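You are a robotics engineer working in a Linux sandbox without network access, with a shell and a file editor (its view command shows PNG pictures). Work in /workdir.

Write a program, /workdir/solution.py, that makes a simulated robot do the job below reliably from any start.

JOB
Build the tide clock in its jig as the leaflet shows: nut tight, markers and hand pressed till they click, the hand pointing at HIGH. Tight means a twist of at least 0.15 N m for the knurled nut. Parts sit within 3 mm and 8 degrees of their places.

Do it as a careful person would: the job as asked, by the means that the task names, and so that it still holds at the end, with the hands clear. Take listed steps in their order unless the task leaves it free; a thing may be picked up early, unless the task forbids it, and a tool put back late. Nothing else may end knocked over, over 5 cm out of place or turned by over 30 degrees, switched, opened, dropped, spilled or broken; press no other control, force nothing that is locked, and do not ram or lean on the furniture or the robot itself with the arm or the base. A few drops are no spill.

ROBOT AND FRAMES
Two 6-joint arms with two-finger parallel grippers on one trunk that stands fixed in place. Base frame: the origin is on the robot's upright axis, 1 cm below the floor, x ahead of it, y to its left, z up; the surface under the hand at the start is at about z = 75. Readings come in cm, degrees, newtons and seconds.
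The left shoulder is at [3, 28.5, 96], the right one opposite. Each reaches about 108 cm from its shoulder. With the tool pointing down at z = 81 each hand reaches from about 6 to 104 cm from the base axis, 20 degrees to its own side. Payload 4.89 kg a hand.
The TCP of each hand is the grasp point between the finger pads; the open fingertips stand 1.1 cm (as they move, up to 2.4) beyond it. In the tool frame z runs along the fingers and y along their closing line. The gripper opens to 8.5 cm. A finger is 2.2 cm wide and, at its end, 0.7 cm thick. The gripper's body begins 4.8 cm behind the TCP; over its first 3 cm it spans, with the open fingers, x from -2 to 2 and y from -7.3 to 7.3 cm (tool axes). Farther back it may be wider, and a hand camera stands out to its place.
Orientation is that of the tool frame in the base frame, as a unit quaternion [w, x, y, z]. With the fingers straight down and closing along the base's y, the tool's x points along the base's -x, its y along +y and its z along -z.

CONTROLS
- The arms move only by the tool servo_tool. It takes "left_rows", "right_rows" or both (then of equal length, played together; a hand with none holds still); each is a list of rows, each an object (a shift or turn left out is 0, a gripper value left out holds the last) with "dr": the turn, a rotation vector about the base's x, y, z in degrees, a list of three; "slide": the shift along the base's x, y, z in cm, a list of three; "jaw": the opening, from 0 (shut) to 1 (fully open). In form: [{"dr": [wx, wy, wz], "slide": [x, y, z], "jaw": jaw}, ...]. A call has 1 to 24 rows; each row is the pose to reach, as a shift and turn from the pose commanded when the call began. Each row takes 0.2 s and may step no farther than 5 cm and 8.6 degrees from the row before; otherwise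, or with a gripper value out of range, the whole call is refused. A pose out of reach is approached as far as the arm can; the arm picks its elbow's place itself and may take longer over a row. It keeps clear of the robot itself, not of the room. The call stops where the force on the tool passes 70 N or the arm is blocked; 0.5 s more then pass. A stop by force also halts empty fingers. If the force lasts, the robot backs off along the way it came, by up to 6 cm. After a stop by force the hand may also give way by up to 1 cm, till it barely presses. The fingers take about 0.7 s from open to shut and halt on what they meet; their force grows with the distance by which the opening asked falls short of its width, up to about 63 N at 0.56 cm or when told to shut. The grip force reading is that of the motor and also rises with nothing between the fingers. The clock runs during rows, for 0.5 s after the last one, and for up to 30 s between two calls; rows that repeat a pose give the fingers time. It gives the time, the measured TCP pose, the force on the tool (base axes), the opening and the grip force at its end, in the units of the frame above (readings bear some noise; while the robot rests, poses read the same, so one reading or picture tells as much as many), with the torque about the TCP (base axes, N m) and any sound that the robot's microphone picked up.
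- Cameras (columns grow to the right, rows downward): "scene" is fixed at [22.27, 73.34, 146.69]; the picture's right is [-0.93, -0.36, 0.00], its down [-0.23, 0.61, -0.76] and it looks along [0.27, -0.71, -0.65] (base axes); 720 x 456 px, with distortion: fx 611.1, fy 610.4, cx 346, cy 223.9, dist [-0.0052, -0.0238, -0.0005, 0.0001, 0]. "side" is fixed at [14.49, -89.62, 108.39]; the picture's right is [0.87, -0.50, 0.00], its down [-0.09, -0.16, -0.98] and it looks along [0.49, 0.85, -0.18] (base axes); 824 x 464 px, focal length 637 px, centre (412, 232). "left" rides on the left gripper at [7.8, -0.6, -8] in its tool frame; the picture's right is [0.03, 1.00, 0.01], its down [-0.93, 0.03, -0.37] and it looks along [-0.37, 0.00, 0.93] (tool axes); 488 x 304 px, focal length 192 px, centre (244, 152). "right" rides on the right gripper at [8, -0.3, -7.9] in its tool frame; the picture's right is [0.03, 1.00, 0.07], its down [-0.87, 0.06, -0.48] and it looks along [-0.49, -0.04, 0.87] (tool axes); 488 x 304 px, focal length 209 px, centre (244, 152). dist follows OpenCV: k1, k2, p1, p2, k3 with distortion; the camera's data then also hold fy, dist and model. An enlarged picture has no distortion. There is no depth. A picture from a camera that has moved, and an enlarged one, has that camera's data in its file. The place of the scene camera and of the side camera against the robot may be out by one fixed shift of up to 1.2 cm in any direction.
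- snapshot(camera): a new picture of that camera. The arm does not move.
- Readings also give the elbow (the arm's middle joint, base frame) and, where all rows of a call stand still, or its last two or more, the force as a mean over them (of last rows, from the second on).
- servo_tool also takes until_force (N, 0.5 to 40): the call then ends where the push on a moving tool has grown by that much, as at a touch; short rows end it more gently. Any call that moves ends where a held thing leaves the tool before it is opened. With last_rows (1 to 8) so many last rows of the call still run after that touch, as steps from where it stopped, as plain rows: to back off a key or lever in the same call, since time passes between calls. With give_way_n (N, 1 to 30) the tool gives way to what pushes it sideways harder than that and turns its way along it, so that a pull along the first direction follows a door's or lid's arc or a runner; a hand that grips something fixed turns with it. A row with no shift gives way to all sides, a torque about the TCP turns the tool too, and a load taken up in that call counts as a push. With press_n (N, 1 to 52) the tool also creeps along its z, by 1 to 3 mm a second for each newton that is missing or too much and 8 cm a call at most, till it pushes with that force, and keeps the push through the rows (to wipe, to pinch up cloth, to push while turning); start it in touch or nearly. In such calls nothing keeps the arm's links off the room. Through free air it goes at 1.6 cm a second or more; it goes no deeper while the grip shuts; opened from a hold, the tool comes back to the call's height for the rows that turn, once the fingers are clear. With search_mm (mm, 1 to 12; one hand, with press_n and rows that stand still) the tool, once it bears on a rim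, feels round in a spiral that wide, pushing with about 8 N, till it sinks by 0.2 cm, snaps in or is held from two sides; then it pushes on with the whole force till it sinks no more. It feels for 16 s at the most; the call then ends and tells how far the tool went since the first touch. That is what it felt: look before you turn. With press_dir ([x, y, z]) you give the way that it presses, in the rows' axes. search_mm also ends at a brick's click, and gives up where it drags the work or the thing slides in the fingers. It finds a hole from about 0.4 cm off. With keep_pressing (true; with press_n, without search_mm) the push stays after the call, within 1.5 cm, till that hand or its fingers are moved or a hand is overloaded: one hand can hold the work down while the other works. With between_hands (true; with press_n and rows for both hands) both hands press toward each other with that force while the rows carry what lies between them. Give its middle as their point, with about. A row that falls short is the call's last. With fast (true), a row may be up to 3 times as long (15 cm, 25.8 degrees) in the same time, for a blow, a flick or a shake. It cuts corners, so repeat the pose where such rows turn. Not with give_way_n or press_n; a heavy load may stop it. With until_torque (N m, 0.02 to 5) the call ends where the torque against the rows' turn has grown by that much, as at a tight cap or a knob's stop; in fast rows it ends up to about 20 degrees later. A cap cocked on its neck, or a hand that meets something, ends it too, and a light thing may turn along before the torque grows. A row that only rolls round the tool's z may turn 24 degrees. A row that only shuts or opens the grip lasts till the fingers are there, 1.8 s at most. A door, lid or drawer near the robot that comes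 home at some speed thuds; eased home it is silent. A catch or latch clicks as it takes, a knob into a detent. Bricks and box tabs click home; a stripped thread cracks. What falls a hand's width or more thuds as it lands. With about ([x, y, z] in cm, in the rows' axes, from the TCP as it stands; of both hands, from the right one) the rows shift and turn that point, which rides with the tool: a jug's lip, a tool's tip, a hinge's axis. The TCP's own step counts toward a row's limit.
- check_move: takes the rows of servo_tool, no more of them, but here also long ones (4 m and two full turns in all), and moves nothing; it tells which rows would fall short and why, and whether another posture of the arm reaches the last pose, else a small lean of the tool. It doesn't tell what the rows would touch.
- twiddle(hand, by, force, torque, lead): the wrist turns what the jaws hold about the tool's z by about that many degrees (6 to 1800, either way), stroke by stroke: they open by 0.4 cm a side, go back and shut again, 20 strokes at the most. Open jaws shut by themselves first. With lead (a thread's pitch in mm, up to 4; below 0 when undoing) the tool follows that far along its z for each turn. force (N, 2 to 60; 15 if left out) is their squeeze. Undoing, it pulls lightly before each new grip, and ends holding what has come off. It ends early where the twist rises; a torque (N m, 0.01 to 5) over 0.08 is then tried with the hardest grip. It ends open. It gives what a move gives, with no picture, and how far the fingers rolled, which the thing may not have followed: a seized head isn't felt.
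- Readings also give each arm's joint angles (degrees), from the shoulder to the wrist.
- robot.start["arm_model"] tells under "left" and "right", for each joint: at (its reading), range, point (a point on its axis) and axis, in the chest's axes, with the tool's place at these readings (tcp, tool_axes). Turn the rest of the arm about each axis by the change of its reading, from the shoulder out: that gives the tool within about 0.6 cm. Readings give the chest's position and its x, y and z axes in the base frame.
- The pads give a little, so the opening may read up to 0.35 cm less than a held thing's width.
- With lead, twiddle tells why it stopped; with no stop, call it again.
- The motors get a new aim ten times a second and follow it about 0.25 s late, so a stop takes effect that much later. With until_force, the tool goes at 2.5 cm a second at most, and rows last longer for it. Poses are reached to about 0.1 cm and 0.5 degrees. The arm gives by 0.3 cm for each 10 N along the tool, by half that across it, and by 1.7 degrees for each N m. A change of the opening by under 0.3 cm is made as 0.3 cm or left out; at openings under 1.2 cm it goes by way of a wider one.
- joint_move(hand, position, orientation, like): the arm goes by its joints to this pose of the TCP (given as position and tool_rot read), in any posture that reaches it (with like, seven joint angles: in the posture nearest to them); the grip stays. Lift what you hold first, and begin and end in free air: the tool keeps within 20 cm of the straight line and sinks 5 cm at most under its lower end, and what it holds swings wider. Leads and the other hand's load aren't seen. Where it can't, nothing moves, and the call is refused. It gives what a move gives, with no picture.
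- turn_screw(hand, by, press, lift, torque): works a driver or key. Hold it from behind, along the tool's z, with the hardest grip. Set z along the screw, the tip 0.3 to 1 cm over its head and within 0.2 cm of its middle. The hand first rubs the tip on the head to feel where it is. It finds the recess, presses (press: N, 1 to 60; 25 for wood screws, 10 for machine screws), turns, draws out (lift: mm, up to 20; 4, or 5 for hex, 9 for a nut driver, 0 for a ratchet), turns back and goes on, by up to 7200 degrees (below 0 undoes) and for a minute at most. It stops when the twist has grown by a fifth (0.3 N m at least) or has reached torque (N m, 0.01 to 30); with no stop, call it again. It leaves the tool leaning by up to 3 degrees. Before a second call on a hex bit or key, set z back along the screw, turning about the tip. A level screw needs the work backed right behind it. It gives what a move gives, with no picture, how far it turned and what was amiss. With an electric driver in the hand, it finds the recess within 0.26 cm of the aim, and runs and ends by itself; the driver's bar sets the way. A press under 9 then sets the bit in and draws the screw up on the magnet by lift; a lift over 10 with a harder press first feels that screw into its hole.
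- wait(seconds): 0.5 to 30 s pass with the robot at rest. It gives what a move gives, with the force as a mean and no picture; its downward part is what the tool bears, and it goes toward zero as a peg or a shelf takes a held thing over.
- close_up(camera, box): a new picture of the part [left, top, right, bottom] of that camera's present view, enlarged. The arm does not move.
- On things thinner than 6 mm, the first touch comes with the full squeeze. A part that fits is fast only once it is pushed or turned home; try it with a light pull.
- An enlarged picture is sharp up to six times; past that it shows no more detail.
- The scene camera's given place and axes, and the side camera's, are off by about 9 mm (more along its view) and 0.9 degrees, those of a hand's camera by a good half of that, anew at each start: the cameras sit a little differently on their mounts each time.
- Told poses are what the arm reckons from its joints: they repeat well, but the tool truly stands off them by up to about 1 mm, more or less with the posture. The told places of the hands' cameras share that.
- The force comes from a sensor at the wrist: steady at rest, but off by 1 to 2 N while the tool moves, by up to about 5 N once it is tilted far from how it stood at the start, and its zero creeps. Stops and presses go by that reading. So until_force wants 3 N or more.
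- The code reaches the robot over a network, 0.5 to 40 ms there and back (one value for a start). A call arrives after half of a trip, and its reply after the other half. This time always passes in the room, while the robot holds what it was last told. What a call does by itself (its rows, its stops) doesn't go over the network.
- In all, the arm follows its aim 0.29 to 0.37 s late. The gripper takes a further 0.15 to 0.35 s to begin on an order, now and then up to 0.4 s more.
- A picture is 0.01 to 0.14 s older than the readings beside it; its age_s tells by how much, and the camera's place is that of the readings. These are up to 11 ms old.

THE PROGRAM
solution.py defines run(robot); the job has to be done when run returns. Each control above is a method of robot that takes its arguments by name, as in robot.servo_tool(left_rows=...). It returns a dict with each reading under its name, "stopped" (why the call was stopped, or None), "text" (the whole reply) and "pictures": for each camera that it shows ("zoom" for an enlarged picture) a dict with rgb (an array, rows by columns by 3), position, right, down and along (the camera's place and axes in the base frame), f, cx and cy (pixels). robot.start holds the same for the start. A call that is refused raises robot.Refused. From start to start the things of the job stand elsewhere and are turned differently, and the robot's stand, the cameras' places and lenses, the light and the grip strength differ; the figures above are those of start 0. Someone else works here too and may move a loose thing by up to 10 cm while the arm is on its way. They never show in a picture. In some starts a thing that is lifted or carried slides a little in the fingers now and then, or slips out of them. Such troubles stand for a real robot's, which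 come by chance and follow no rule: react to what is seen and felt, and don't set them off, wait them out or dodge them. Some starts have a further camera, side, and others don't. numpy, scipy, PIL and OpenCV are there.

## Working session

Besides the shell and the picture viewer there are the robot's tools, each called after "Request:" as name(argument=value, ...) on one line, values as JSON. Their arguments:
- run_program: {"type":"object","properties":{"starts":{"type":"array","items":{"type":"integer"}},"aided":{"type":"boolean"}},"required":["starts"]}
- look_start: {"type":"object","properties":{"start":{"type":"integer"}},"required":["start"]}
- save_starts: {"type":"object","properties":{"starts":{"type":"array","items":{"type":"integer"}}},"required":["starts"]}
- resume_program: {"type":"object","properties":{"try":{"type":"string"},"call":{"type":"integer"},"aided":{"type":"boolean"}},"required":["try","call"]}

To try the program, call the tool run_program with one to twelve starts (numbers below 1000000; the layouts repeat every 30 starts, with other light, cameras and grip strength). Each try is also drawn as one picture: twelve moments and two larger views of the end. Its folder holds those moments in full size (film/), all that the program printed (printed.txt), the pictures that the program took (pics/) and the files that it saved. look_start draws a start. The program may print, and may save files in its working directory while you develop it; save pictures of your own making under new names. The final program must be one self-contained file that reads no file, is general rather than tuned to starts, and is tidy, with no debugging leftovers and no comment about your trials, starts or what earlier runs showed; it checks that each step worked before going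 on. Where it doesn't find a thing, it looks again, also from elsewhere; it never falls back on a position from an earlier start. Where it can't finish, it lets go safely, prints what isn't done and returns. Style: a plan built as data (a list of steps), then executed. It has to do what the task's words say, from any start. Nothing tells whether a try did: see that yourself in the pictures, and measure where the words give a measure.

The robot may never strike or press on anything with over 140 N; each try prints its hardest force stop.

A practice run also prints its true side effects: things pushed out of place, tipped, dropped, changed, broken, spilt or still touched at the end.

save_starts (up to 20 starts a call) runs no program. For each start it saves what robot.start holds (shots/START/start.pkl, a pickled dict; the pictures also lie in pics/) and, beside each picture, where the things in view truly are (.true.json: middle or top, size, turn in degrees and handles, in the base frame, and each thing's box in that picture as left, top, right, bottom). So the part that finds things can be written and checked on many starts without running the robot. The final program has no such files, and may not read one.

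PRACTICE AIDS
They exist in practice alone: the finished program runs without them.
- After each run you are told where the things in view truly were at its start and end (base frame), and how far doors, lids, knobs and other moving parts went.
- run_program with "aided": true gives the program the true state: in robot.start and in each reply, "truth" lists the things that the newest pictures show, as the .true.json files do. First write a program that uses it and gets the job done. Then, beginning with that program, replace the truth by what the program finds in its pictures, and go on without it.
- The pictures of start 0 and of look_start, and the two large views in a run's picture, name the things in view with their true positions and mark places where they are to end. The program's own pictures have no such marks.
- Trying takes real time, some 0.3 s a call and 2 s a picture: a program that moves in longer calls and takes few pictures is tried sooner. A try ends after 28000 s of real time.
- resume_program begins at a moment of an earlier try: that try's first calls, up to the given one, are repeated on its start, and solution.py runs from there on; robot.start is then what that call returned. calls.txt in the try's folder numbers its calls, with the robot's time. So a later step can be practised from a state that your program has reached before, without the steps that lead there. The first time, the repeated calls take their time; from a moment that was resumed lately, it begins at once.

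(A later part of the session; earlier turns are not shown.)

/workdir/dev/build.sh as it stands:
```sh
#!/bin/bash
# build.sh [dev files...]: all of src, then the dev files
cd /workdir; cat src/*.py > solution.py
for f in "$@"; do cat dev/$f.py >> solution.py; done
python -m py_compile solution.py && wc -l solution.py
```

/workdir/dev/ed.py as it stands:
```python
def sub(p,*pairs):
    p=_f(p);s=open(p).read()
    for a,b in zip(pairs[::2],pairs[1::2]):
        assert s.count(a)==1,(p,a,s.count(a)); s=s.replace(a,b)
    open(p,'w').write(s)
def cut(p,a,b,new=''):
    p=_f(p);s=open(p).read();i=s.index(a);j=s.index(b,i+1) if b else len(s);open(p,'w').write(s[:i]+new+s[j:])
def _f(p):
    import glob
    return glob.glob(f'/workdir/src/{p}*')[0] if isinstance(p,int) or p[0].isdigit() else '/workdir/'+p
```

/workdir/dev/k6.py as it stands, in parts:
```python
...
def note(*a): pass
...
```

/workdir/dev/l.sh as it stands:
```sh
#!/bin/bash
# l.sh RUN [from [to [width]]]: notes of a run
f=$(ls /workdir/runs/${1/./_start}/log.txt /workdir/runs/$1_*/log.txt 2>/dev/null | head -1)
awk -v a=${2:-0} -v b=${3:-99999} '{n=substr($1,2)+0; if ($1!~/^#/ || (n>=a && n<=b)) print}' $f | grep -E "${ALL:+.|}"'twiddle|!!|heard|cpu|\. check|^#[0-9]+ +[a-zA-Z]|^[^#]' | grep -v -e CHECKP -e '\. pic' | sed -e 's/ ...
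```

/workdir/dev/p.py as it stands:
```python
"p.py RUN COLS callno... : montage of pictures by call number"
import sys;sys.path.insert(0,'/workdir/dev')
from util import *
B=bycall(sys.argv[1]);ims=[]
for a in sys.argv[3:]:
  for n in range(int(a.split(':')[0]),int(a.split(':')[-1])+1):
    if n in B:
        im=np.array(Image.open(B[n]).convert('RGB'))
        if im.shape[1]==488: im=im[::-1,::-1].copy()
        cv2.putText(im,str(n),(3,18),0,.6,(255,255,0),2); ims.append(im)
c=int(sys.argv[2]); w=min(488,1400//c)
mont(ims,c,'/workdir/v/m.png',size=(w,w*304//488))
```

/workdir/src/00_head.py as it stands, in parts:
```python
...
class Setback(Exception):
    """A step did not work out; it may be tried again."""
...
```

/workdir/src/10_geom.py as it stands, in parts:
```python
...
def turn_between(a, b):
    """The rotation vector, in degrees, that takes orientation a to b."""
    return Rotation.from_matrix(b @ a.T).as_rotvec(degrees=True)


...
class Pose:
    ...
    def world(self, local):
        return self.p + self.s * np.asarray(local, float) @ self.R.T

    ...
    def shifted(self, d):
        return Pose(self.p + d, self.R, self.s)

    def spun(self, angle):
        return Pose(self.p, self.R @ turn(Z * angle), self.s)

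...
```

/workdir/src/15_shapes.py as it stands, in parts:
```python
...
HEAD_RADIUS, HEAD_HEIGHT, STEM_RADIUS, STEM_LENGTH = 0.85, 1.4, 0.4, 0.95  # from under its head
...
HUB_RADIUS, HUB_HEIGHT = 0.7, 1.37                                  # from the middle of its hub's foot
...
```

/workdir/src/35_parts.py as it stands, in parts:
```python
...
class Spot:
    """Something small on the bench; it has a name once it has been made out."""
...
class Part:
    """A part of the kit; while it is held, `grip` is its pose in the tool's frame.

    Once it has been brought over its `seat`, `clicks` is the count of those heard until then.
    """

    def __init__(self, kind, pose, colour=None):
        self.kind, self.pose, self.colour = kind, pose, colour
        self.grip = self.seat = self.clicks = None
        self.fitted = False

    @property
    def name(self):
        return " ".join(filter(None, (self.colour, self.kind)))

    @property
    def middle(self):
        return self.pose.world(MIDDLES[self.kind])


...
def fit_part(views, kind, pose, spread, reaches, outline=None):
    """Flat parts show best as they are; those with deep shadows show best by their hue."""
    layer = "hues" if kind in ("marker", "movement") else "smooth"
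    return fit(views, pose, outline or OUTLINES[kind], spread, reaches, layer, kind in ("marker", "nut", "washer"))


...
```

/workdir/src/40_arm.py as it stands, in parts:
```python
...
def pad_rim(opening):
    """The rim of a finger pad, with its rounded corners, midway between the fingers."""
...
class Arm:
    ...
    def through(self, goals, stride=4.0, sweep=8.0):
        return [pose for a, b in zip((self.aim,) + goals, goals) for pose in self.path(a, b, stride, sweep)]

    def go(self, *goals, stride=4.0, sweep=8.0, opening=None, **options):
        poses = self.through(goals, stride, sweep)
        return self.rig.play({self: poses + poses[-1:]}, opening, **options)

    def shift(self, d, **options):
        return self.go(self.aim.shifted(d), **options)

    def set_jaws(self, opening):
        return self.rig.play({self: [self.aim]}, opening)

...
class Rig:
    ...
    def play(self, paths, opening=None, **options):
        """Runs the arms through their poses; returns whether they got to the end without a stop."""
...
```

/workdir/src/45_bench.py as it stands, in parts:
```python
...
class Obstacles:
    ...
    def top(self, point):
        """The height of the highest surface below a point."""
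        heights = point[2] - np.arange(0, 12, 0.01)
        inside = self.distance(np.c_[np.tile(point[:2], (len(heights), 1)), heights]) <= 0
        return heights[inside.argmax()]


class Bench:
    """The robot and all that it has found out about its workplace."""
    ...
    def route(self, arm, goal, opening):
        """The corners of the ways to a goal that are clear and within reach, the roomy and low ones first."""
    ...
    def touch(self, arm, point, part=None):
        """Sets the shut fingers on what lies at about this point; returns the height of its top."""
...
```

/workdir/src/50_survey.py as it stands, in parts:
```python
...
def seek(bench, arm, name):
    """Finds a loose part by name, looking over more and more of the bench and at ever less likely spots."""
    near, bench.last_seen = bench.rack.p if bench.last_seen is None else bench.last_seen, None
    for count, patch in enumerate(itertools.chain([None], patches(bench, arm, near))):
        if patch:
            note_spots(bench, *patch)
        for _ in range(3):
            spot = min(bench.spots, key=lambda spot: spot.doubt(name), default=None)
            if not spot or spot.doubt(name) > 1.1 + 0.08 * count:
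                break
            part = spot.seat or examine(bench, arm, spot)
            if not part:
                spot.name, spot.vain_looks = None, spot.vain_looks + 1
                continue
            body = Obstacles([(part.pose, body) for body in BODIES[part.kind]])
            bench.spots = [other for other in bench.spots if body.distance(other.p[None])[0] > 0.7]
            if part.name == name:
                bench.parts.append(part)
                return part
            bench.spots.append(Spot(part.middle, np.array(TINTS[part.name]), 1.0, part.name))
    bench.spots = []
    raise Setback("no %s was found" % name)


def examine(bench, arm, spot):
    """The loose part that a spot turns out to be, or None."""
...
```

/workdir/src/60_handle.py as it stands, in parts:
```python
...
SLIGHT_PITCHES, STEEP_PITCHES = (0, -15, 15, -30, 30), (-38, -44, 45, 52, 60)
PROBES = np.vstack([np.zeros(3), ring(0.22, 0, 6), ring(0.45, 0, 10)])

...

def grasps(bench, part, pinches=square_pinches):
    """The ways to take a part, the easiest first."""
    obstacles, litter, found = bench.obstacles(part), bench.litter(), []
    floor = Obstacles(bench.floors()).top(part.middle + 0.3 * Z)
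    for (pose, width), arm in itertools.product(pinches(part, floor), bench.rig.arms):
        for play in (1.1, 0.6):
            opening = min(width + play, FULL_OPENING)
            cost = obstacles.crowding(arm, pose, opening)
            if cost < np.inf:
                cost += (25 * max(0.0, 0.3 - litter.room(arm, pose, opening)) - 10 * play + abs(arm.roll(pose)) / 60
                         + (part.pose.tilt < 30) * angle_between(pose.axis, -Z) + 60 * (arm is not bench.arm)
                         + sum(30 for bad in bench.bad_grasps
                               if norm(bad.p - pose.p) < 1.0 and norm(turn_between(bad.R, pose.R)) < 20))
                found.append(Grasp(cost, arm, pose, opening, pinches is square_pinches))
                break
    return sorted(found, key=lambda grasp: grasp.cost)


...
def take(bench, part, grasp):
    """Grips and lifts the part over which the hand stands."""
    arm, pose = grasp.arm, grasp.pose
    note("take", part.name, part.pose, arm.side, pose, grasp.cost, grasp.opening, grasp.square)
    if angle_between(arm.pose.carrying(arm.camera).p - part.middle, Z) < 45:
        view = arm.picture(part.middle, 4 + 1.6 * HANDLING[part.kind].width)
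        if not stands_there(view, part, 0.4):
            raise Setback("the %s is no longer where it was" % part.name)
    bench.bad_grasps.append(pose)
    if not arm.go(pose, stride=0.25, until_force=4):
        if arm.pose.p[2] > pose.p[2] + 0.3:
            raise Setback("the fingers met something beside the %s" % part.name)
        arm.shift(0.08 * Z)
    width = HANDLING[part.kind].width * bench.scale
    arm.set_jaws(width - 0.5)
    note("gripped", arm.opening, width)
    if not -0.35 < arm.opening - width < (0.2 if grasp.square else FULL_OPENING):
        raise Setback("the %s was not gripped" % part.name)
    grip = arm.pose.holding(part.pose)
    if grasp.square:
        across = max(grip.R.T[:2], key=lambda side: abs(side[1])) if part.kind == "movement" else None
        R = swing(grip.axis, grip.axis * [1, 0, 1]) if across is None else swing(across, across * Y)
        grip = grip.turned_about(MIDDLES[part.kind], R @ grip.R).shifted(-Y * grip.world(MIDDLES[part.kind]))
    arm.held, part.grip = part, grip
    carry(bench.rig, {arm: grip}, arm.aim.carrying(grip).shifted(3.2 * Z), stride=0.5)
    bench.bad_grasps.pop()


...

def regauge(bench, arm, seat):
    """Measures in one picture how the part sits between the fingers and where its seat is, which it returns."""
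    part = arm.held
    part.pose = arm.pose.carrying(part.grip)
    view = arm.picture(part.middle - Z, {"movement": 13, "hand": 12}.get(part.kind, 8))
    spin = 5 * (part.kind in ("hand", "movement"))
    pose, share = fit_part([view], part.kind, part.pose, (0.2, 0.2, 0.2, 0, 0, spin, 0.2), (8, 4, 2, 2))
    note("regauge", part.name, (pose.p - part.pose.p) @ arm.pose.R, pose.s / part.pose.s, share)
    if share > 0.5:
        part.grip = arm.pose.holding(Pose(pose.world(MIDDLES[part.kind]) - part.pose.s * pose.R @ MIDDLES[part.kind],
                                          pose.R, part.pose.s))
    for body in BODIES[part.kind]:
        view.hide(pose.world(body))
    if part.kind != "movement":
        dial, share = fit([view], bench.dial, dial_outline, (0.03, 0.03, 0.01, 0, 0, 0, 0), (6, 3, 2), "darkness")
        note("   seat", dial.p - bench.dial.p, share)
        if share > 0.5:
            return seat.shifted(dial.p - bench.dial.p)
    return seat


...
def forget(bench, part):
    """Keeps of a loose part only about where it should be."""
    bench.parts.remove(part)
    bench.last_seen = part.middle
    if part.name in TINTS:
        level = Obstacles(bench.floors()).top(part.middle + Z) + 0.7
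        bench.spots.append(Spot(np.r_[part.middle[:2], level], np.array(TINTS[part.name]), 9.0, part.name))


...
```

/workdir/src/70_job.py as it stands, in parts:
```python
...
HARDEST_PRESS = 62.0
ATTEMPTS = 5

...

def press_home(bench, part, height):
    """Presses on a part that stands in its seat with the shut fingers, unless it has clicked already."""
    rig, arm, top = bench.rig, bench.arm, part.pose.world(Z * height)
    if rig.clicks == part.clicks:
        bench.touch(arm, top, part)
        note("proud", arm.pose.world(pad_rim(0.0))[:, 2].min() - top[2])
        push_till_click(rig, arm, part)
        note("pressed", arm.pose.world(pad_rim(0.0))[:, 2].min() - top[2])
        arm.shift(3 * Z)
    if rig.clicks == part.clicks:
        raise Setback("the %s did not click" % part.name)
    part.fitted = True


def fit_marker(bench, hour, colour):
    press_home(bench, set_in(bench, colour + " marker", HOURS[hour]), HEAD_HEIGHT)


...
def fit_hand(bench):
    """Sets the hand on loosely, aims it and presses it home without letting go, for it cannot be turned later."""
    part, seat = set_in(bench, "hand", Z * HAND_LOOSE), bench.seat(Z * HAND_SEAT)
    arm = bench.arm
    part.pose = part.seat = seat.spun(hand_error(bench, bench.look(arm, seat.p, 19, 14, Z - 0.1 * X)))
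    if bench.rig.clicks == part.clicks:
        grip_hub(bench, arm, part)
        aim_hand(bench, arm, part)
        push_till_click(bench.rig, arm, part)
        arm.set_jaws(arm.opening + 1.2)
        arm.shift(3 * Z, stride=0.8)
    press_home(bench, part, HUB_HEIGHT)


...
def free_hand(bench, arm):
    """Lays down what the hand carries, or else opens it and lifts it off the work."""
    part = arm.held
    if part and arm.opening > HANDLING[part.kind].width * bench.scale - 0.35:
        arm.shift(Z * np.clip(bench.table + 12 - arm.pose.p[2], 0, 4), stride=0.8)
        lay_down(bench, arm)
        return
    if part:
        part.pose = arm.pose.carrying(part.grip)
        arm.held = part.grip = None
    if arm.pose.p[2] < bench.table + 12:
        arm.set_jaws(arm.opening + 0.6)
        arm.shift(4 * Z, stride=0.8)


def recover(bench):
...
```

View /workdir/v/m.png

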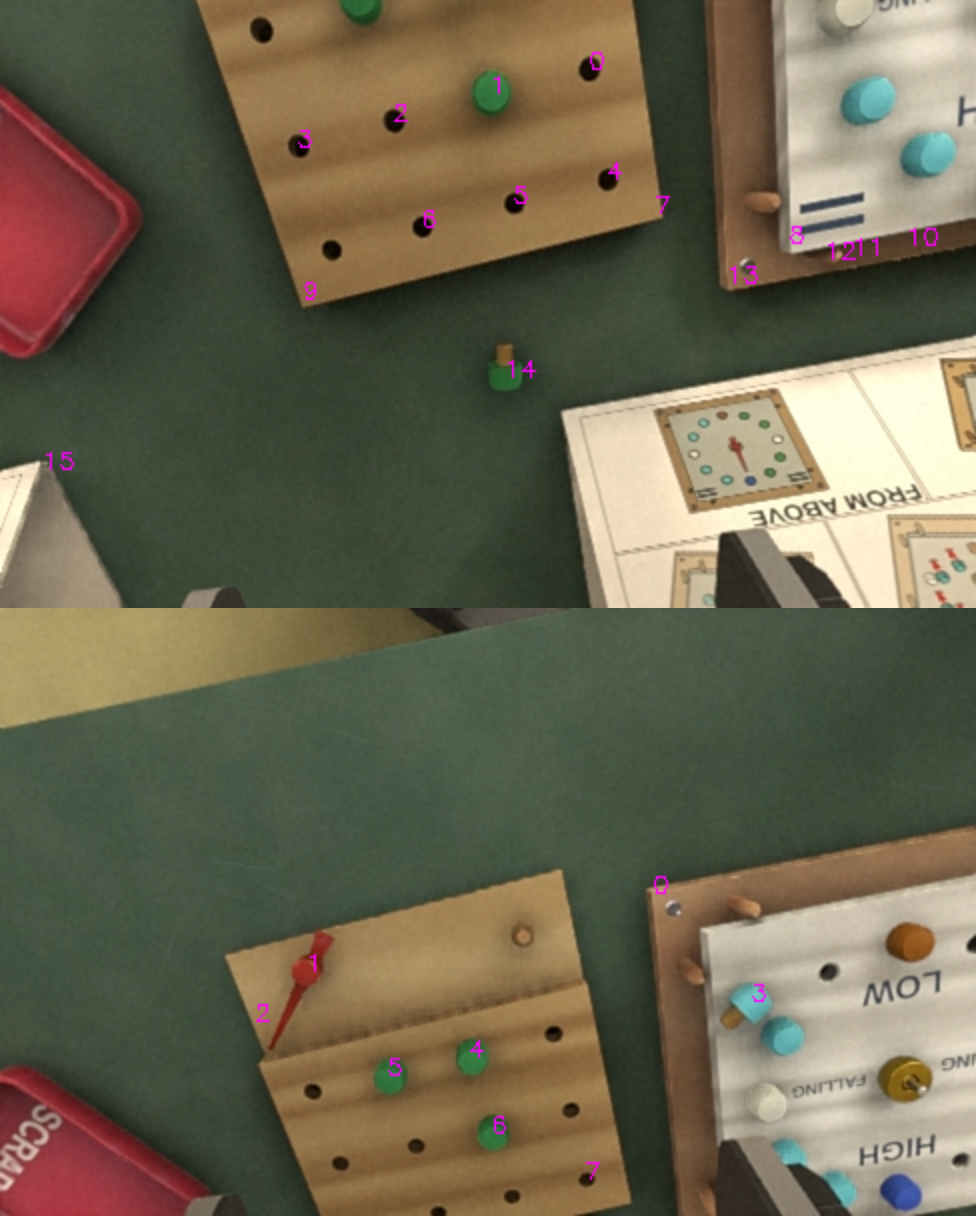

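```bash
cd /workdir/dev && cp -r ../src ../src_bak029 && python - <<'E'
from ed import *
sub(60,'''PROBES = np''','''SLIDES = (0.45, 0.9)
PROBES = np''',
'''    arm.held, part.grip = part, grip
''','''    arm.held, part.grip, part.down = part, grip, -arm.pose.R[2]
''',
'''def regauge(bench, arm, seat):''','''def sight_held(view, part, downs):
    """The pose of a held part and the share of its outline that shows; its weight may have made it slide."""
    spread, fits = (0.2, 0.2, 0.2, 0, 0, 5 * (part.kind in ("hand", "movement")), 0.2), []
    for slide, down in [(0.0, -Z), *itertools.product(SLIDES, downs)]:
        guess = part.pose.shifted(slide * down)
        pose, share = fit_part([view], part.kind, guess, spread, (8, 4, 2, 2))
        doubt = 0.2 * (slide > 0) + 0.1 * slide + norm(pose.p - guess.p) + 2 * abs(pose.s / guess.s - 1)
        fits.append((share - doubt, pose, share))
    return max(fits, key=lambda found: found[0])[1:]


def regauge(bench, arm, seat):''',
'''    spin = 5 * (part.kind in ("hand", "movement"))
    pose, share = fit_part([view], part.kind, part.pose, (0.2, 0.2, 0.2, 0, 0, spin, 0.2), (8, 4, 2, 2))
''','''    pose, share = sight_held(view, part, (-Z, arm.pose.R @ part.down))
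''')
sub(35,'''while it is held, `grip` is its pose in the tool's frame.

    Once it has''','''while it is held, `grip` is its pose in the tool's frame.

    `down` is the way it was lifted from, in the same frame. Once it has''',
''' been brought over its `seat`, `clicks` is the count of those heard until then.''',''' been brought over its `seat`,
    `clicks` is the count of those heard until then.''',
"self.grip = self.seat = self.clicks = None","self.grip = self.down = self.seat = self.clicks = None")
sub(50,'''    """Finds a loose part by name, looking over more and more of the bench and at ever less likely spots."""
''','''    """Finds a loose part by name, looking over more and more of the bench and at ever less likely spots.

    One that lies on the dial comes first, for it is in the way.
    """
''','''            spot = min(bench.spots, key=lambda spot: spot.doubt(name), default=None)
            if not spot or spot.doubt(name) > 1.1 + 0.08 * count:
                break
            part = spot.seat or examine(bench, arm, spot)
            if not part:
                spot.name, spot.vain_looks = None, spot.vain_looks + 1
                continue
''','''            likely = [spot for spot in bench.spots if spot.doubt(name) < 1.1 + 0.08 * count]
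            if not likely:
                break
            spot = min(likely, key=lambda spot: (spot.p[2] < bench.dial.p[2], spot.doubt(name)))
            part = spot.seat or examine(bench, arm, spot)
            if not part:
                gone, spot.name, spot.vain_looks = spot.name, None, spot.vain_looks + 1
                if gone:
                    break
                continue
''')
sub(70,'''def press_home(bench, part, height):
    """Presses on a part that stands in its seat with the shut fingers, unless it has clicked already."""''',
'''def press_home(bench, part, height, travel):
    """Presses a part home with the shut fingers, unless it has clicked already or has more than `travel` to go."""''',
'''        bench.touch(arm, top, part)
        note("proud", arm.pose.world(pad_rim(0.0))[:, 2].min() - top[2])
''','''        if bench.touch(arm, top, part) > top[2] + travel:
            raise Setback("the %s does not stand in its place" % part.name)
        note("proud", arm.pose.world(pad_rim(0.0))[:, 2].min() - top[2])
''','''HOURS[hour]), HEAD_HEIGHT)''','''HOURS[hour]), HEAD_HEIGHT, 0.6)''',
'''press_home(bench, part, HUB_HEIGHT)''','''press_home(bench, part, HUB_HEIGHT, 0.75)''',
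'''        arm.set_jaws(arm.opening + 0.6)
        arm.shift(4 * Z, stride=0.8)
''','''        arm.set_jaws(arm.opening + 0.6)
        arm.shift(4 * Z, stride=0.8)
        arm.aim = arm.pose
''')
E
cd .. && for r in 68 60 62 63; do echo == $r; dev/l.sh 029.$r | grep -B4 SETBACK | grep -v '!! \.' | cut -c1-190; done
```

```text
== 68
#456 STEP press the aqua marker in at 8 o'clock
#462 made out marker <[ 63.61 -18.91 74.34] axis-30 tilt90.0> 0.809 [-0.54 0.13]
#464 take aqua marker <[ 63.61 -18.91 74.34] axis-30 tilt90.0> right <[ 63.47 -19.64 76.35] yaw-119.7 tilt180.0> 1.064 3.556 False
#465 stands aqua marker [-0.05 -0.03 0. ] 1.000
#466 SETBACK press the aqua marker in at 8 o'clock Setback('the fingers met something beside the aqua marker') fit_marker set_in bring fetch take
#474 made out marker <[ 63.62 -18.88 74.29] axis-30 tilt90.0> 0.774 [-0.54 0.13]
#477 take aqua marker <[ 63.62 -18.88 74.29] axis-30 tilt90.0> right <[ 63.47 -19.61 76.3 ] yaw60.3 tilt180.0> 3.261 3.556 False
#478 stands aqua marker [ 0.07 -0.04 0. ] 0.944
#479 SETBACK press the aqua marker in at 8 o'clock Setback('the fingers met something beside the aqua marker') fit_marker set_in bring fetch take
--
#535 made out marker <[ 45.6 -17.53 74.64] axis-127 tilt121.5> 0.923 [-0.54 0.13]
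#537 take aqua marker <[ 45.6 -17.53 74.64] axis-127 tilt121.5> right <[ 45.88 -18.83 76.45] axis113 tilt165.0> -0.110 3.502 False
#538 stands aqua marker [ 0.07 -0.05 0. ] 0.819
#541 gripped 1.360 1.777
#541 SETBACK press the aqua marker in at 10 o'clock Setback('the aqua marker was not gripped') fit_marker set_in bring fetch take
== 60
#498 pressed -0.025
#499 STEP press the aqua marker in at 7 o'clock
#502 take aqua marker <[ 63.59 -19.06 76.5 ] yaw0.0 tilt0.0> left <[ 63.59 -19.06 79.1 ] yaw150.0 tilt180.0> 11.039 2.743 True
#503 stands aqua marker [-0.13 0.33 0. ] 1.000
#503 SETBACK press the aqua marker in at 7 o'clock Setback('the aqua marker is no longer where it was') fit_marker set_in bring fetch take
#508 take aqua marker <[ 67.24 -24.03 76.5 ] yaw0.0 tilt0.0> left <[ 67.24 -24.03 79.1 ] yaw135.0 tilt180.0> 11.019 2.743 True
#509 stands aqua marker [-0.21 0.28 0. ] 1.000
#509 SETBACK press the aqua marker in at 7 o'clock Setback('the aqua marker is no longer where it was') fit_marker set_in bring fetch take
== 62
#47 STEP set the movement into the jig
#56 movement <[29.32 33.56 73.42] yaw178.3 tilt0.0> 0.776
#59 take movement <[29.32 33.56 73.42] yaw178.3 tilt0.0> left <[29.61 33.55 76.37] axis178 tilt165.0> 32.748 6.974 True
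#60 stands movement [-0. -0.05 0. ] 0.000
#60 SETBACK set the movement into the jig Setback('the movement is no longer where it was') fit_movement bring fetch take
== 63
#617 made out marker <[ 47.03 -20.1 74.07] axis-120 tilt90.0> 0.949 [-0.93 -0.55]
#621 take green marker <[ 47.03 -20.1 74.07] axis-120 tilt90.0> right <[ 45.95 -21.96 75.56] axis60 tilt128.0> 9.016 2.883 True
#622 stands green marker [-0.03 -0.07 0. ] 0.926
#624 gripped 1.730 1.783
#625 SETBACK press the green marker in at 11 o'clock NoWay('no clear way for the right arm') fit_marker set_in bring hover
```

```bash
cd /workdir; echo == 60; dev/l.sh 029.60 470 600 | grep -v '!! \.' | cut -c1-170 | head -50; echo == 62;  dev/l.sh 029.62 47 100 | cut -c1-170; echo == 63; dev/l.sh 029.63 617 660 | cut -c1-170; echo == 68; ALL=1 dev/l.sh 029.68 464 467; ALL=1 dev/l.sh 029.68 477 480;  dev/l.sh 029.68 480 500; python dev/p.py 029.68 3 458:465 478 532:538; cp v/m.png v/m1.png; python dev/p.py 029.62 3 50:75
```

```text
== 60
#476 made out marker <[45.19 25.45 75.84] axis-120 tilt90.0> 1.000 [-0.59 -0.48]
#480 take green marker <[45.19 25.45 75.84] axis-120 tilt90.0> left <[44.13 23.63 77.34] axis60 tilt128.0> 10.651 2.743 True
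#481 stands green marker [0.02 0.02 0. ] 0.835
#483 gripped 1.610 1.643
#486 bring green marker <[53.59 6. 80.9 ] axis-73 tilt141.8>
#487 regauge green marker [0.08 0.06 0.07] 0.976 0.833
#487 seat [ 0.01 0.07 -0.02] 0.462
#491 felt [0. 0. 0.] [0. 0. 0.] 0.407 0.342 [-0.1 -0.6 2.9]
#497 . t842.0 {'until_force': 4} L[54.03 4.53 82.57] F[-0.4 0. 1.9] T[ 0.03 -0.11 0.01] w0.0 g35.1 {'stopped': 'stopped in row 14 (left hand): FORCE', 'heard': 'snap'}
#497 proud -0.035
#498 pressed -0.025
#499 STEP press the aqua marker in at 7 o'clock
#502 take aqua marker <[ 63.59 -19.06 76.5 ] yaw0.0 tilt0.0> left <[ 63.59 -19.06 79.1 ] yaw150.0 tilt180.0> 11.039 2.743 True
#503 stands aqua marker [-0.13 0.33 0. ] 1.000
#503 SETBACK press the aqua marker in at 7 o'clock Setback('the aqua marker is no longer where it was') fit_marker set_in bring fetch take
#508 take aqua marker <[ 67.24 -24.03 76.5 ] yaw0.0 tilt0.0> left <[ 67.24 -24.03 79.1 ] yaw135.0 tilt180.0> 11.019 2.743 True
#509 stands aqua marker [-0.21 0.28 0. ] 1.000
#509 SETBACK press the aqua marker in at 7 o'clock Setback('the aqua marker is no longer where it was') fit_marker set_in bring fetch take
#514 take aqua marker <[ 69.44 -11.44 76.5 ] yaw0.0 tilt0.0> left <[ 69.44 -11.44 79.1 ] yaw150.0 tilt180.0> 10.912 2.743 True
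#515 stands aqua marker [-0.04 0.22 0. ] 1.000
#517 gripped 1.610 1.643
#520 bring aqua marker <[53.8 11.19 81.47] yaw107.2 tilt180.0>
#521 regauge aqua marker [0.11 0.03 0.09] 0.981 0.864
#521 seat [ 0.05 -0.02 -0. ] 0.437
#527 . t875.1 L[53.88 11.08 81.4 ] F[ 1.1 -0.1 2.3] T[ 0. -0.06 0. ] w1.61 g26.0 {'heard': 'snap'}
#527 felt [0. 0. 0.] [0. 0. 0.] -0.175 -0.227 [1.4 0. 1.7]
#530 STEP press the aqua marker in at 8 o'clock
#533 take aqua marker <[60.67 -9.9 76.5 ] yaw0.0 tilt0.0> left <[60.67 -9.9 79.1 ] yaw150.0 tilt180.0> 11.188 2.743 True
#534 stands aqua marker [-0.04 0.29 0. ] 1.000
#536 gripped 1.610 1.643
#539 bring aqua marker <[56.1 13.72 81.47] yaw-148.0 tilt179.8>
#540 regauge aqua marker [0.12 0.02 0.1 ] 0.970 0.909
#540 seat [-0.01 0.04 0. ] 0.493
#546 felt [0. 0. 0.] [0. 0. 0.] -0.071 -0.240 [0. 0.3 4.7]
#552 proud 0.064
#554 . t912.0 L[56.2 13.75 82.53] F[-1.7 -0.1 12.7] T[ 0.01 -0.03 0.03] w0.0 g33.7 {'heard': 'snap'}
#555 pressed -0.046
#556 STEP press the aqua marker in at 10 o'clock
#562 made out marker <[ 63.37 -18.84 76.54] yaw0.0 tilt0.0> 0.951 [-0.49 0.02]
#565 take aqua marker <[ 63.37 -18.84 76.54] yaw0.0 tilt0.0> left <[ 63.37 -18.84 79.14] yaw150.0 tilt180.0> 9.235 2.743 True
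#566 stands aqua marker [-0.03 0.03 0. ] 1.000
#568 gripped 1.640 1.643
#571 bring aqua marker <[62.8 13.99 81.46] yaw166.9 tilt179.9>
#572 regauge aqua marker [ 0.04 -0.02 0.03] 0.966 0.956
#572 seat [ 0.03 -0.05 0. ] 0.252
#577 . t944.2 L[62.88 13.97 81.47] F[1.3 0.5 2.5] T[-0.04 -0.01 0.02] w1.64 g27.7 {'heard': 'snap'}
#578 felt [0. 0. 0.] [0.03 0. 0. ] -0.052 -0.162 [0.4 0.5 2.6]
#581 STEP press the aqua marker in at 11 o'clock
#587 made out marker <[ 66.88 -23.9 76.57] yaw0.0 tilt0.0> 1.000 [-0.49 0.01]
#590 take aqua marker <[ 66.88 -23.9 76.57] yaw0.0 tilt0.0> left <[ 66.88 -23.9 79.17] yaw135.0 tilt180.0> 9.756 2.743 True
== 62
#47 leaflet reads 1.000 ['blue', 'aqua', 'aqua', 'white', 'aqua', 'aqua', 'brown', 'green', 'green', 'white', 'green', 'green'] [{'brown', 'white', 'blue'}, {'aqua', 'whi
#47 STEP set the movement into the jig
#56 movement <[29.32 33.56 73.42] yaw178.3 tilt0.0> 0.776
#59 take movement <[29.32 33.56 73.42] yaw178.3 tilt0.0> left <[29.61 33.55 76.37] axis178 tilt165.0> 32.748 6.974 True
#60 stands movement [-0. -0.05 0. ] 0.000
#60 SETBACK set the movement into the jig Setback('the movement is no longer where it was') fit_movement bring fetch take
#71 movement <[31.13 26.84 73.51] yaw159.6 tilt0.0> 0.797
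#74 take movement <[31.13 26.84 73.51] yaw159.6 tilt0.0> left <[31.23 27.11 76.45] axis-110 tilt165.0> 32.058 6.951 True
#75 stands movement [-0. -0.06 0. ] 0.686
#77 gripped 5.970 5.936
#81 bring movement <[48.62 12.76 77.78] axis95 tilt165.1>
#82 regauge movement [0.09 0.03 0.07] 0.987 0.758
#87 felt [0. 0. 0.] [0. 0. 0.] -0.076 -0.250 [-0.4 -0.1 2.6]
#96 movement sits <[ 0.05 -0.08 -0.11] yaw0.2 tilt0.6> 0.818
#96 STEP lay the dial over the movement
== 63
#617 made out marker <[ 47.03 -20.1 74.07] axis-120 tilt90.0> 0.949 [-0.93 -0.55]
#621 take green marker <[ 47.03 -20.1 74.07] axis-120 tilt90.0> right <[ 45.95 -21.96 75.56] axis60 tilt128.0> 9.016 2.883 True
#622 stands green marker [-0.03 -0.07 0. ] 0.926
#624 gripped 1.730 1.783
#625 SETBACK press the green marker in at 11 o'clock NoWay('no clear way for the right arm') fit_marker set_in bring hover
#628 lay down green marker <[ 47.24 -20.16 74.02] axis0 tilt85.7>
#638 made out marker <[ 47.38 -20.13 74.08] axis-1 tilt90.0> 0.965 [-0.94 -0.55]
#641 take green marker <[ 47.38 -20.13 74.08] axis-1 tilt90.0> right <[ 49.52 -20.16 75.57] axis179 tilt128.0> 6.755 2.883 True
#642 stands green marker [0.07 0.01 0. ] 0.904
#644 gripped 1.730 1.783
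#647 bring green marker <[67.77 8.63 79.46] axis-38 tilt142.0>
#648 regauge green marker [-0.05 -0. -0.03] 0.980 0.845
#648 seat [ 0.01 -0.01 -0. ] 0.507
#652 felt [0. 0. 0.] [0. 0. 0.] 0.486 0.424 [ 0.1 -0.4 2.4]
#658 proud 0.061
== 68
#464 . t805.4 R[ 63.46 -19.62 79.32] F[0. 0.9 0.3] T[-0.1 0.01 0.01] w3.6 g0.2 
#464 take aqua marker <[ 63.61 -18.91 74.34] axis-30 tilt90.0> right <[ 63.47 -19.64 76.35] yaw-119.7 tilt180.0> 1.064 3.556 False
#465 stands aqua marker [-0.05 -0.03 0. ] 1.000
#466 . t808.5 {'until_force': 4} R[ 63.52 -19.67 76.8 ] F[-0.2 0.2 0.5] T[-0.09 0. 0.02] w3.6 g0.0 {'stopped': 'stopped in row 13 (right hand): FORCE'}
#466 SETBACK press the aqua marker in at 8 o'clock Setback('the fingers met something beside the aqua marker') fit_marker set_in bring fetch take
#467 . t809.6 R[ 63.51 -19.65 76.82] F[-0.1 0.5 0.5] T[-0.06 0. 0.01] w4.22 g0.0 
#477 . t827.7 R[ 63.41 -19.6 79.28] F[0. 0.7 0.5] T[-0.07 0.01 0.01] w3.54 g0.0 
#477 take aqua marker <[ 63.62 -18.88 74.29] axis-30 tilt90.0> right <[ 63.47 -19.61 76.3 ] yaw60.3 tilt180.0> 3.261 3.556 False
#478 stands aqua marker [ 0.07 -0.04 0. ] 0.944
#479 . t830.8 {'until_force': 4} R[ 63.46 -19.58 76.87] F[0. 0.6 1. ] T[-0.05 0.04 0.02] w3.54 g0.4 {'stopped': 'stopped in row 12 (right hand): FORCE'}
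#479 SETBACK press the aqua marker in at 8 o'clock Setback('the fingers met something beside the aqua marker') fit_marker set_in bring fetch take
#480 . t832.1 R[ 63.46 -19.58 76.88] F[0. 0.6 0.4] T[-0.06 0.01 0.01] w4.11 g0.0 
#487 made out marker <[ 63.61 -18.88 74.34] axis-30 tilt90.0> 0.733 [-0.54 0.13]
#489 take aqua marker <[ 63.61 -18.88 74.34] axis-30 tilt90.0> right <[ 63.7 -19.42 76.46] axis75 tilt165.0> -1.956 3.640 False
#490 stands aqua marker [-0.01 -0.08 0. ] 1.000
#492 gripped 1.730 1.777
#495 lay down aqua marker <[ 36.18 -15.3 74.11] axis-75 tilt86.1>
```

View /workdir/v/m1.png

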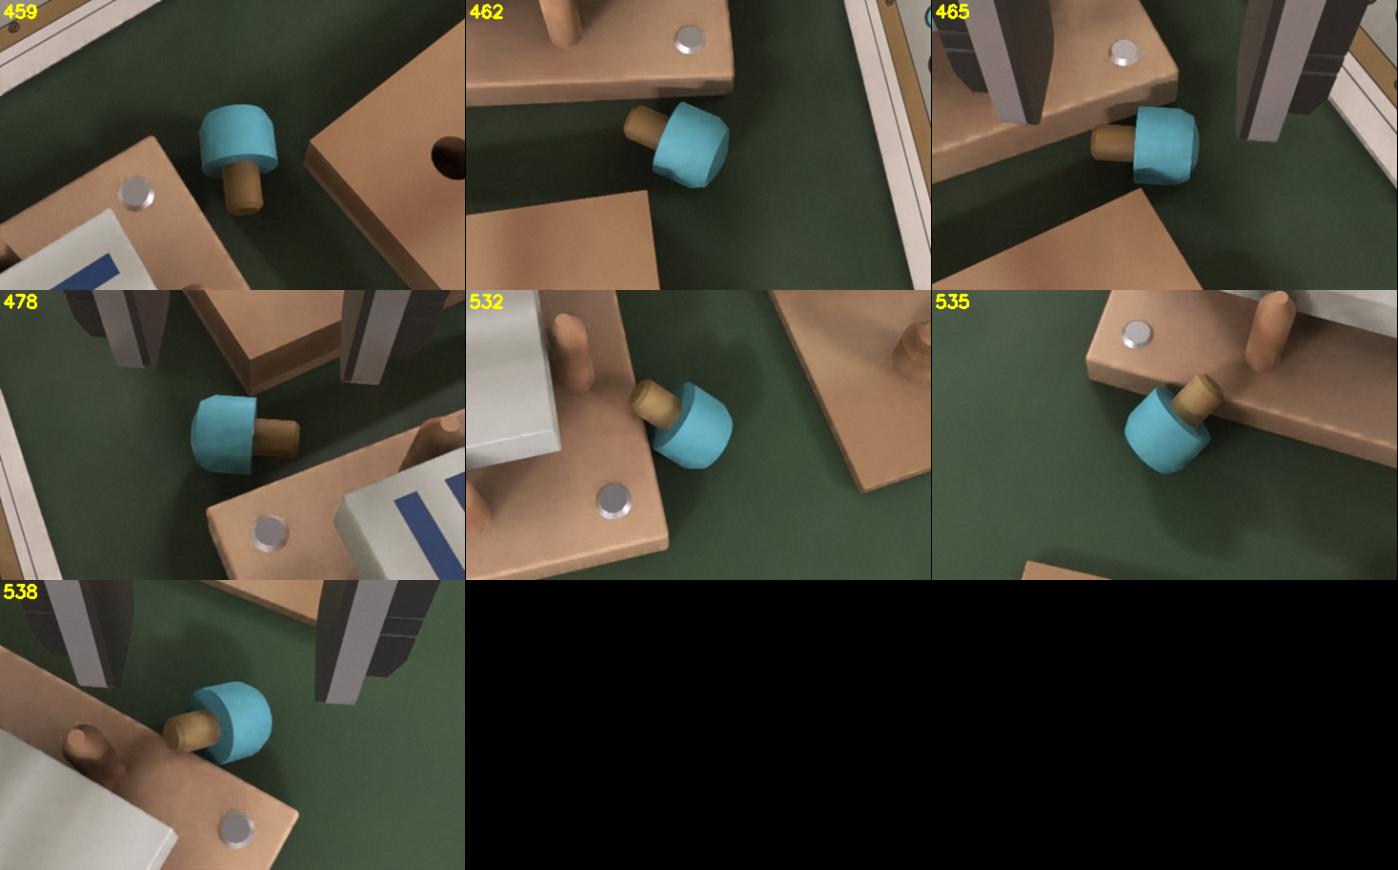

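View /workdir/v/m.png

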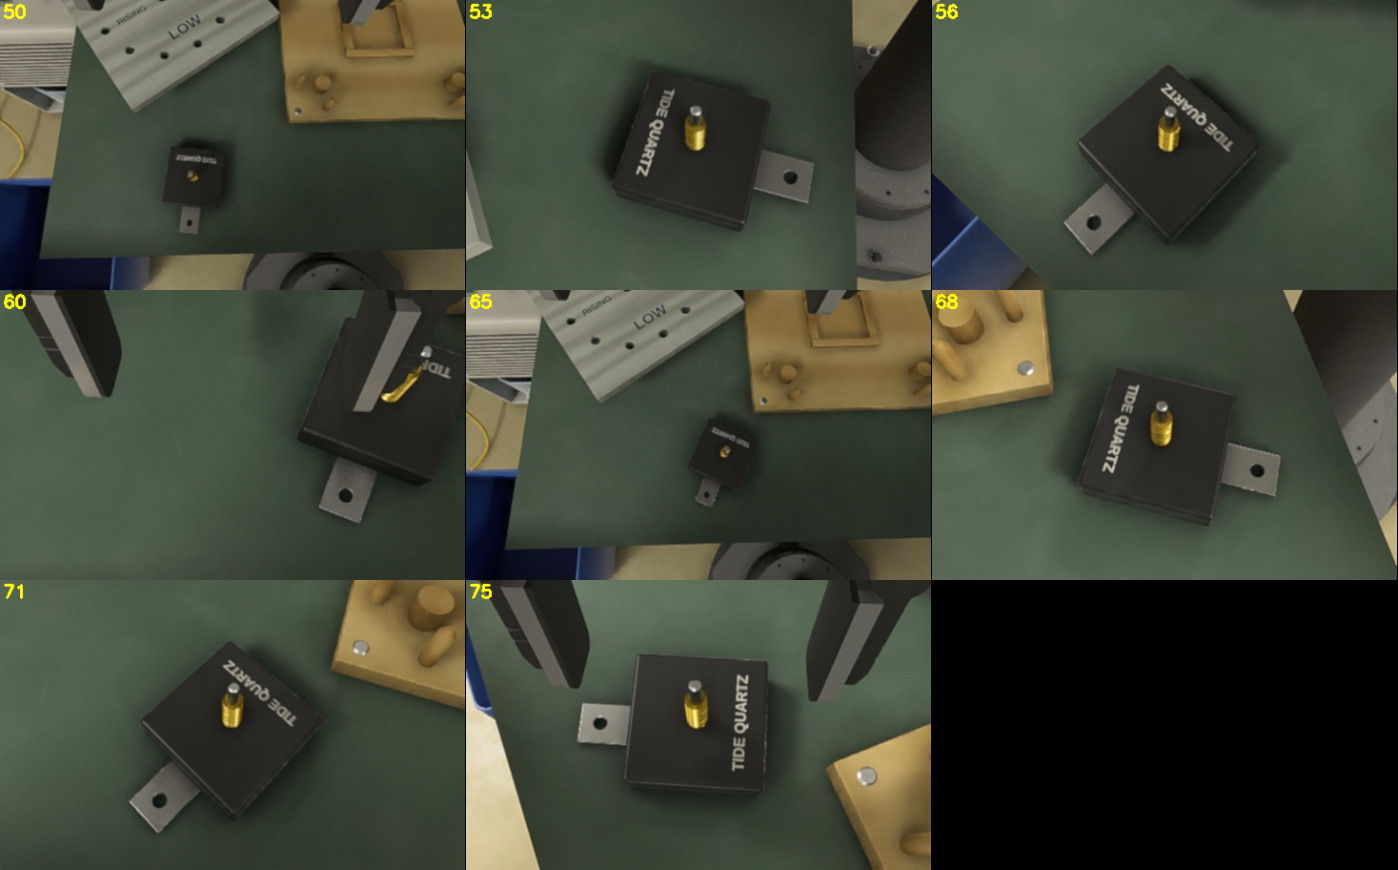

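```bash
cd /workdir; for d in runs/029_* runs/025_start5[1-5]; do echo "$d: $(grep -E 'dial measured|calibrated right' $d/log.txt | sed -e 's/.*measured //' -e 's/.*calibrated right [0-9] \[[^]]*\]/Rcal/' -e 's/tilt.*//' -e 's/[<\[]//g' -e 's/\]//' -e 's/  */ /g' | tail -n +2 | tr '\n' '|')"; done | cut -c1-230
```

```text
runs/029_start60: left 59.81 8. 78.86 yaw1.9 |Rcal 59.81 7.98 78.85 yaw1.6 |right 59.79 8.03 78.82 yaw2.5 |left 59.69 8.09 78.85 yaw2.1 |
runs/029_start62: left 48.69 13.06 77.73 yaw5.3 |Rcal 48.66 13.04 77.75 yaw5.0 |right 48.56 13.08 77.74 yaw5.6 |left 48.58 13.08 77.67 yaw5.9 |
runs/029_start63: left 63.06 3.44 77.27 yaw5.5 |Rcal 63.04 3.47 77.33 yaw5.5 |right 63.08 3.44 77.32 yaw6.2 |
runs/029_start64: left 60.64 -0.44 78.07 yaw3.1 |Rcal 60.63 -0.47 78.1 yaw2.8 |right 60.67 -0.39 78.09 yaw3.8 |
runs/029_start67: left 58.44 10.37 77.72 yaw4.0 |Rcal 58.49 10.38 77.69 yaw4.1 |right 58.4 10.46 77.68 yaw5.0 |
runs/029_start68: left 54.5 -5.94 77.39 yaw-2.1 |Rcal 54.51 -5.91 77.48 yaw-2.2 |right 54.55 -5.97 77.51 yaw-1.6 |
runs/029_start69: left 54.59 0.99 77.12 yaw-4.7 |Rcal 54.59 1.01 77.16 yaw-5.0 |right 54.56 1.04 77.15 yaw-4.3 |
runs/029_start70: left 60.49 7.95 78.15 yaw-3.1 |Rcal 60.57 7.9 78.07 yaw-3.2 |right 60.63 7.88 78.05 yaw-2.3 |
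runs/029_start86: left 67.57 3.89 77.83 yaw-4.4 |Rcal 67.51 3.93 77.8 yaw-4.6 |right 67.59 3.85 77.77 yaw-4.4 |
runs/029_start87: left 82.86 35.73 79.25 yaw-80.4 |left 80. 6.87 77.79 yaw-2.6 |Rcal 80.03 6.85 77.91 yaw-2.5 |right 80.05 6.76 77.89 yaw-1.7 |
runs/025_start51: left 52.21 1.52 77.52 yaw1.6 |Rcal 52.24 1.47 77.59 yaw1.4 |right 52.29 1.45 77.6 yaw2.3 |
runs/025_start52: left 52.1 -8.82 79.05 yaw-5.2 |Rcal 51.99 -8.91 78.93 yaw-5.1 |right 52.03 -8.86 78.95 yaw-3.9 |left 52.13 -8.78 79.01 yaw-5.0 |
runs/025_start53: left 49.96 17.68 78.75 yaw5.5 |Rcal 49.95 17.63 78.75 yaw5.1 |right 50.06 17.56 78.73 yaw5.8 |
runs/025_start54: left 51.55 9.99 78.52 yaw5.7 |Rcal 51.55 9.96 78.5 yaw5.1 |right 51.52 10.04 78.5 yaw5.8 |
runs/025_start55: left 44.83 13.62 77.61 yaw-0.3 |Rcal 44.8 13.59 77.66 yaw-0.7 |right 44.85 13.61 77.68 yaw0.2 |
```

```bash
cd /workdir/dev && python - <<'E'
from ed import *
sub(60,'''        bench.spots.append(Spot(np.r_[part.middle[:2], level]''','''        bench.spots.insert(0, Spot(np.r_[part.middle[:2], level]''',
'''                         + sum(30 for bad in bench.bad_grasps
                               if norm(bad.p - pose.p) < 1.0 and norm(turn_between(bad.R, pose.R)) < 20))
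''','''                         + sum(30 for bad in bench.bad_grasps if same_grasp(bad, pose)))
''',
'''def grasps(bench, part,''','''def same_grasp(one, other):
    """Whether two tool poses put the fingers at about the same places, on whichever side the camera is."""
    return norm(one.p - other.p) < 1.0 and min(norm(turn_between(one.spun(spin).R, other.R)) for spin in (0, 180)) < 20


def grasps(bench, part,''')
sub(70,"ATTEMPTS = 5","ATTEMPTS = 7")
E
cd ..; ls dev/*.py | tr '\n' ' '; grep -h -i -E "left the|leaves|slip|thud" runs/0*/log.txt | cut -c1-260 | head
```

```text
dev/a2.py dev/base0.py dev/core.py dev/e1.py dev/e10.py dev/e2.py dev/e3.py dev/e4.py dev/e5.py dev/e6.py dev/e7.py dev/e8.py dev/e9.py dev/ed.py dev/final.py dev/full.py dev/g1.py dev/g10.py dev/g11.py dev/g12.py dev/g13.py dev/g2.py dev/g3.py dev/g4.py dev/g5.py dev/g6.py dev/g7.py dev/g8.py dev/g9.py dev/h1.py dev/h2.py dev/h3.py dev/h4.py dev/h5.py dev/h6.py dev/h7.py dev/i1.py dev/i10.py dev/i11.py dev/i2.py dev/i3.py dev/i4.py dev/i5.py dev/i6.py dev/i7.py dev/i8.py dev/i9.py dev/j1.py dev/j2.py dev/j3.py dev/j4.py dev/j5.py dev/j6.py dev/k1.py dev/k2.py dev/k3.py dev/k4.py dev/k5.py dev/k6.py dev/m.py dev/mont.py dev/p.py dev/t1.py dev/trace.py dev/truths.py dev/util.py dev/x1.py #215   . t373.9 twiddle {'hand': 'right', 'by': 1800, 'force': 20, 'torque': 0.25, 'lead': 1.0} R[59.83  8.16 82.9 ] F[-0.6 -0.4 -0.5] T[ 0.04 -0.09 -0.01] w1.29 g0.0 {'stopped': 'it turns too hard, or the strokes slip, at about 0.14 N m', 'fingers rolled': 33
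#221   . t482.2 twiddle {'hand': 'right', 'by': 1800, 'force': 20, 'torque': 0.25, 'lead': 1.0} R[59.94  8.19 82.95] F[-1.3 -1.2 -0.6] T[ 0.16 -0.17 -0.01] w1.29 g0.2 {'stopped': 'it turns too hard, or the strokes slip, at about 0.14 N m', 'fingers rolled': 15
#363   . t636.8   R[45.38 -0.96 77.87] F[-0.7 -0.6  0.7] T[ 0.07 -0.12 -0.07] w0.0 g0.0 {'stopped': 'stopped in row 3 (right hand): the held thing left the tool'}
#64   . t69.7   L[32.35 30.45 83.56] F[ 0.1 -0.8  0.8] T[ 0.12 -0.01 -0.04] w5.34 g0.2 {'stopped': 'stopped in row 5 (left hand): the held thing left the tool'}
#203   . t271.1   R[ 53.37 -14.33  79.26] F[ 0.  -0.7 -0.4] T[ 0.11 -0.01  0.  ] w1.83 g0.8 {'stopped': 'stopped in row 7 (right hand): the held thing left the tool'}
```

```bash
cd /workdir/dev && cat > stress.py <<'E'

# ---- dev stress: emulate drops and slides
import sys as _sys
_RNG=[None]; _DONE=set()
def _rng(bench):
    if _RNG[0] is None: _RNG[0]=np.random.default_rng(int(abs(bench.jig.p[0])*1000))
    return _RNG[0]
_DROPS={'washer':(0.1,1.0),'nut':(0.3,1.0),'white marker':(0.85,1.0),'hand':(0.1,1.0),'movement':(0.1,0.9),'brown marker':(0.1,0.9)}
_SLID={'blue marker','aqua marker','green marker','hand','nut','movement'}
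_hover=Bench.hover
def _hover2(self,arm,poses,height,opening=None):
    p=arm.held
    if p and p.name in _DROPS and p.name not in _DONE and _sys._getframe(1).f_code.co_name=='bring':
        _DONE.add(p.name)
        goal=poses[0].shifted(height*Z)
        corners=next(self.route(arm,goal,arm.opening))
        way=arm.through(corners,2.0)
        f=_rng(self).uniform(*_DROPS[p.name])
        way=way[:max(1,int(f*len(way)))]
        self.rig.play({arm:way+way[-1:]})
        w=arm.opening
        arm.set_jaws(w+0.7);arm.set_jaws(w-0.5)
        note('DROPPED',p.name,f,arm.pose)
        raise Setback('dropped')
    return _hover(self,arm,poses,height,opening)
Bench.hover=_hover2
_take=take;_stands=stands_there
def take(bench,part,grasp):
    global stands_there
    if part.name in _SLID and grasp.onward and _rng(bench).random()<0.6:
        s=_rng(bench).uniform(0.3,0.52)
        note('SLIDE',part.name,s)
        part.pose=part.pose.shifted(s*Z);grasp=grasp._replace(pose=grasp.pose.shifted(s*Z))
        stands_there=lambda *a:True
    try: return _take(bench,part,grasp)
    finally: stands_there=_stands
E
./build.sh trace full stress
```

```text
2403 solution.py
```

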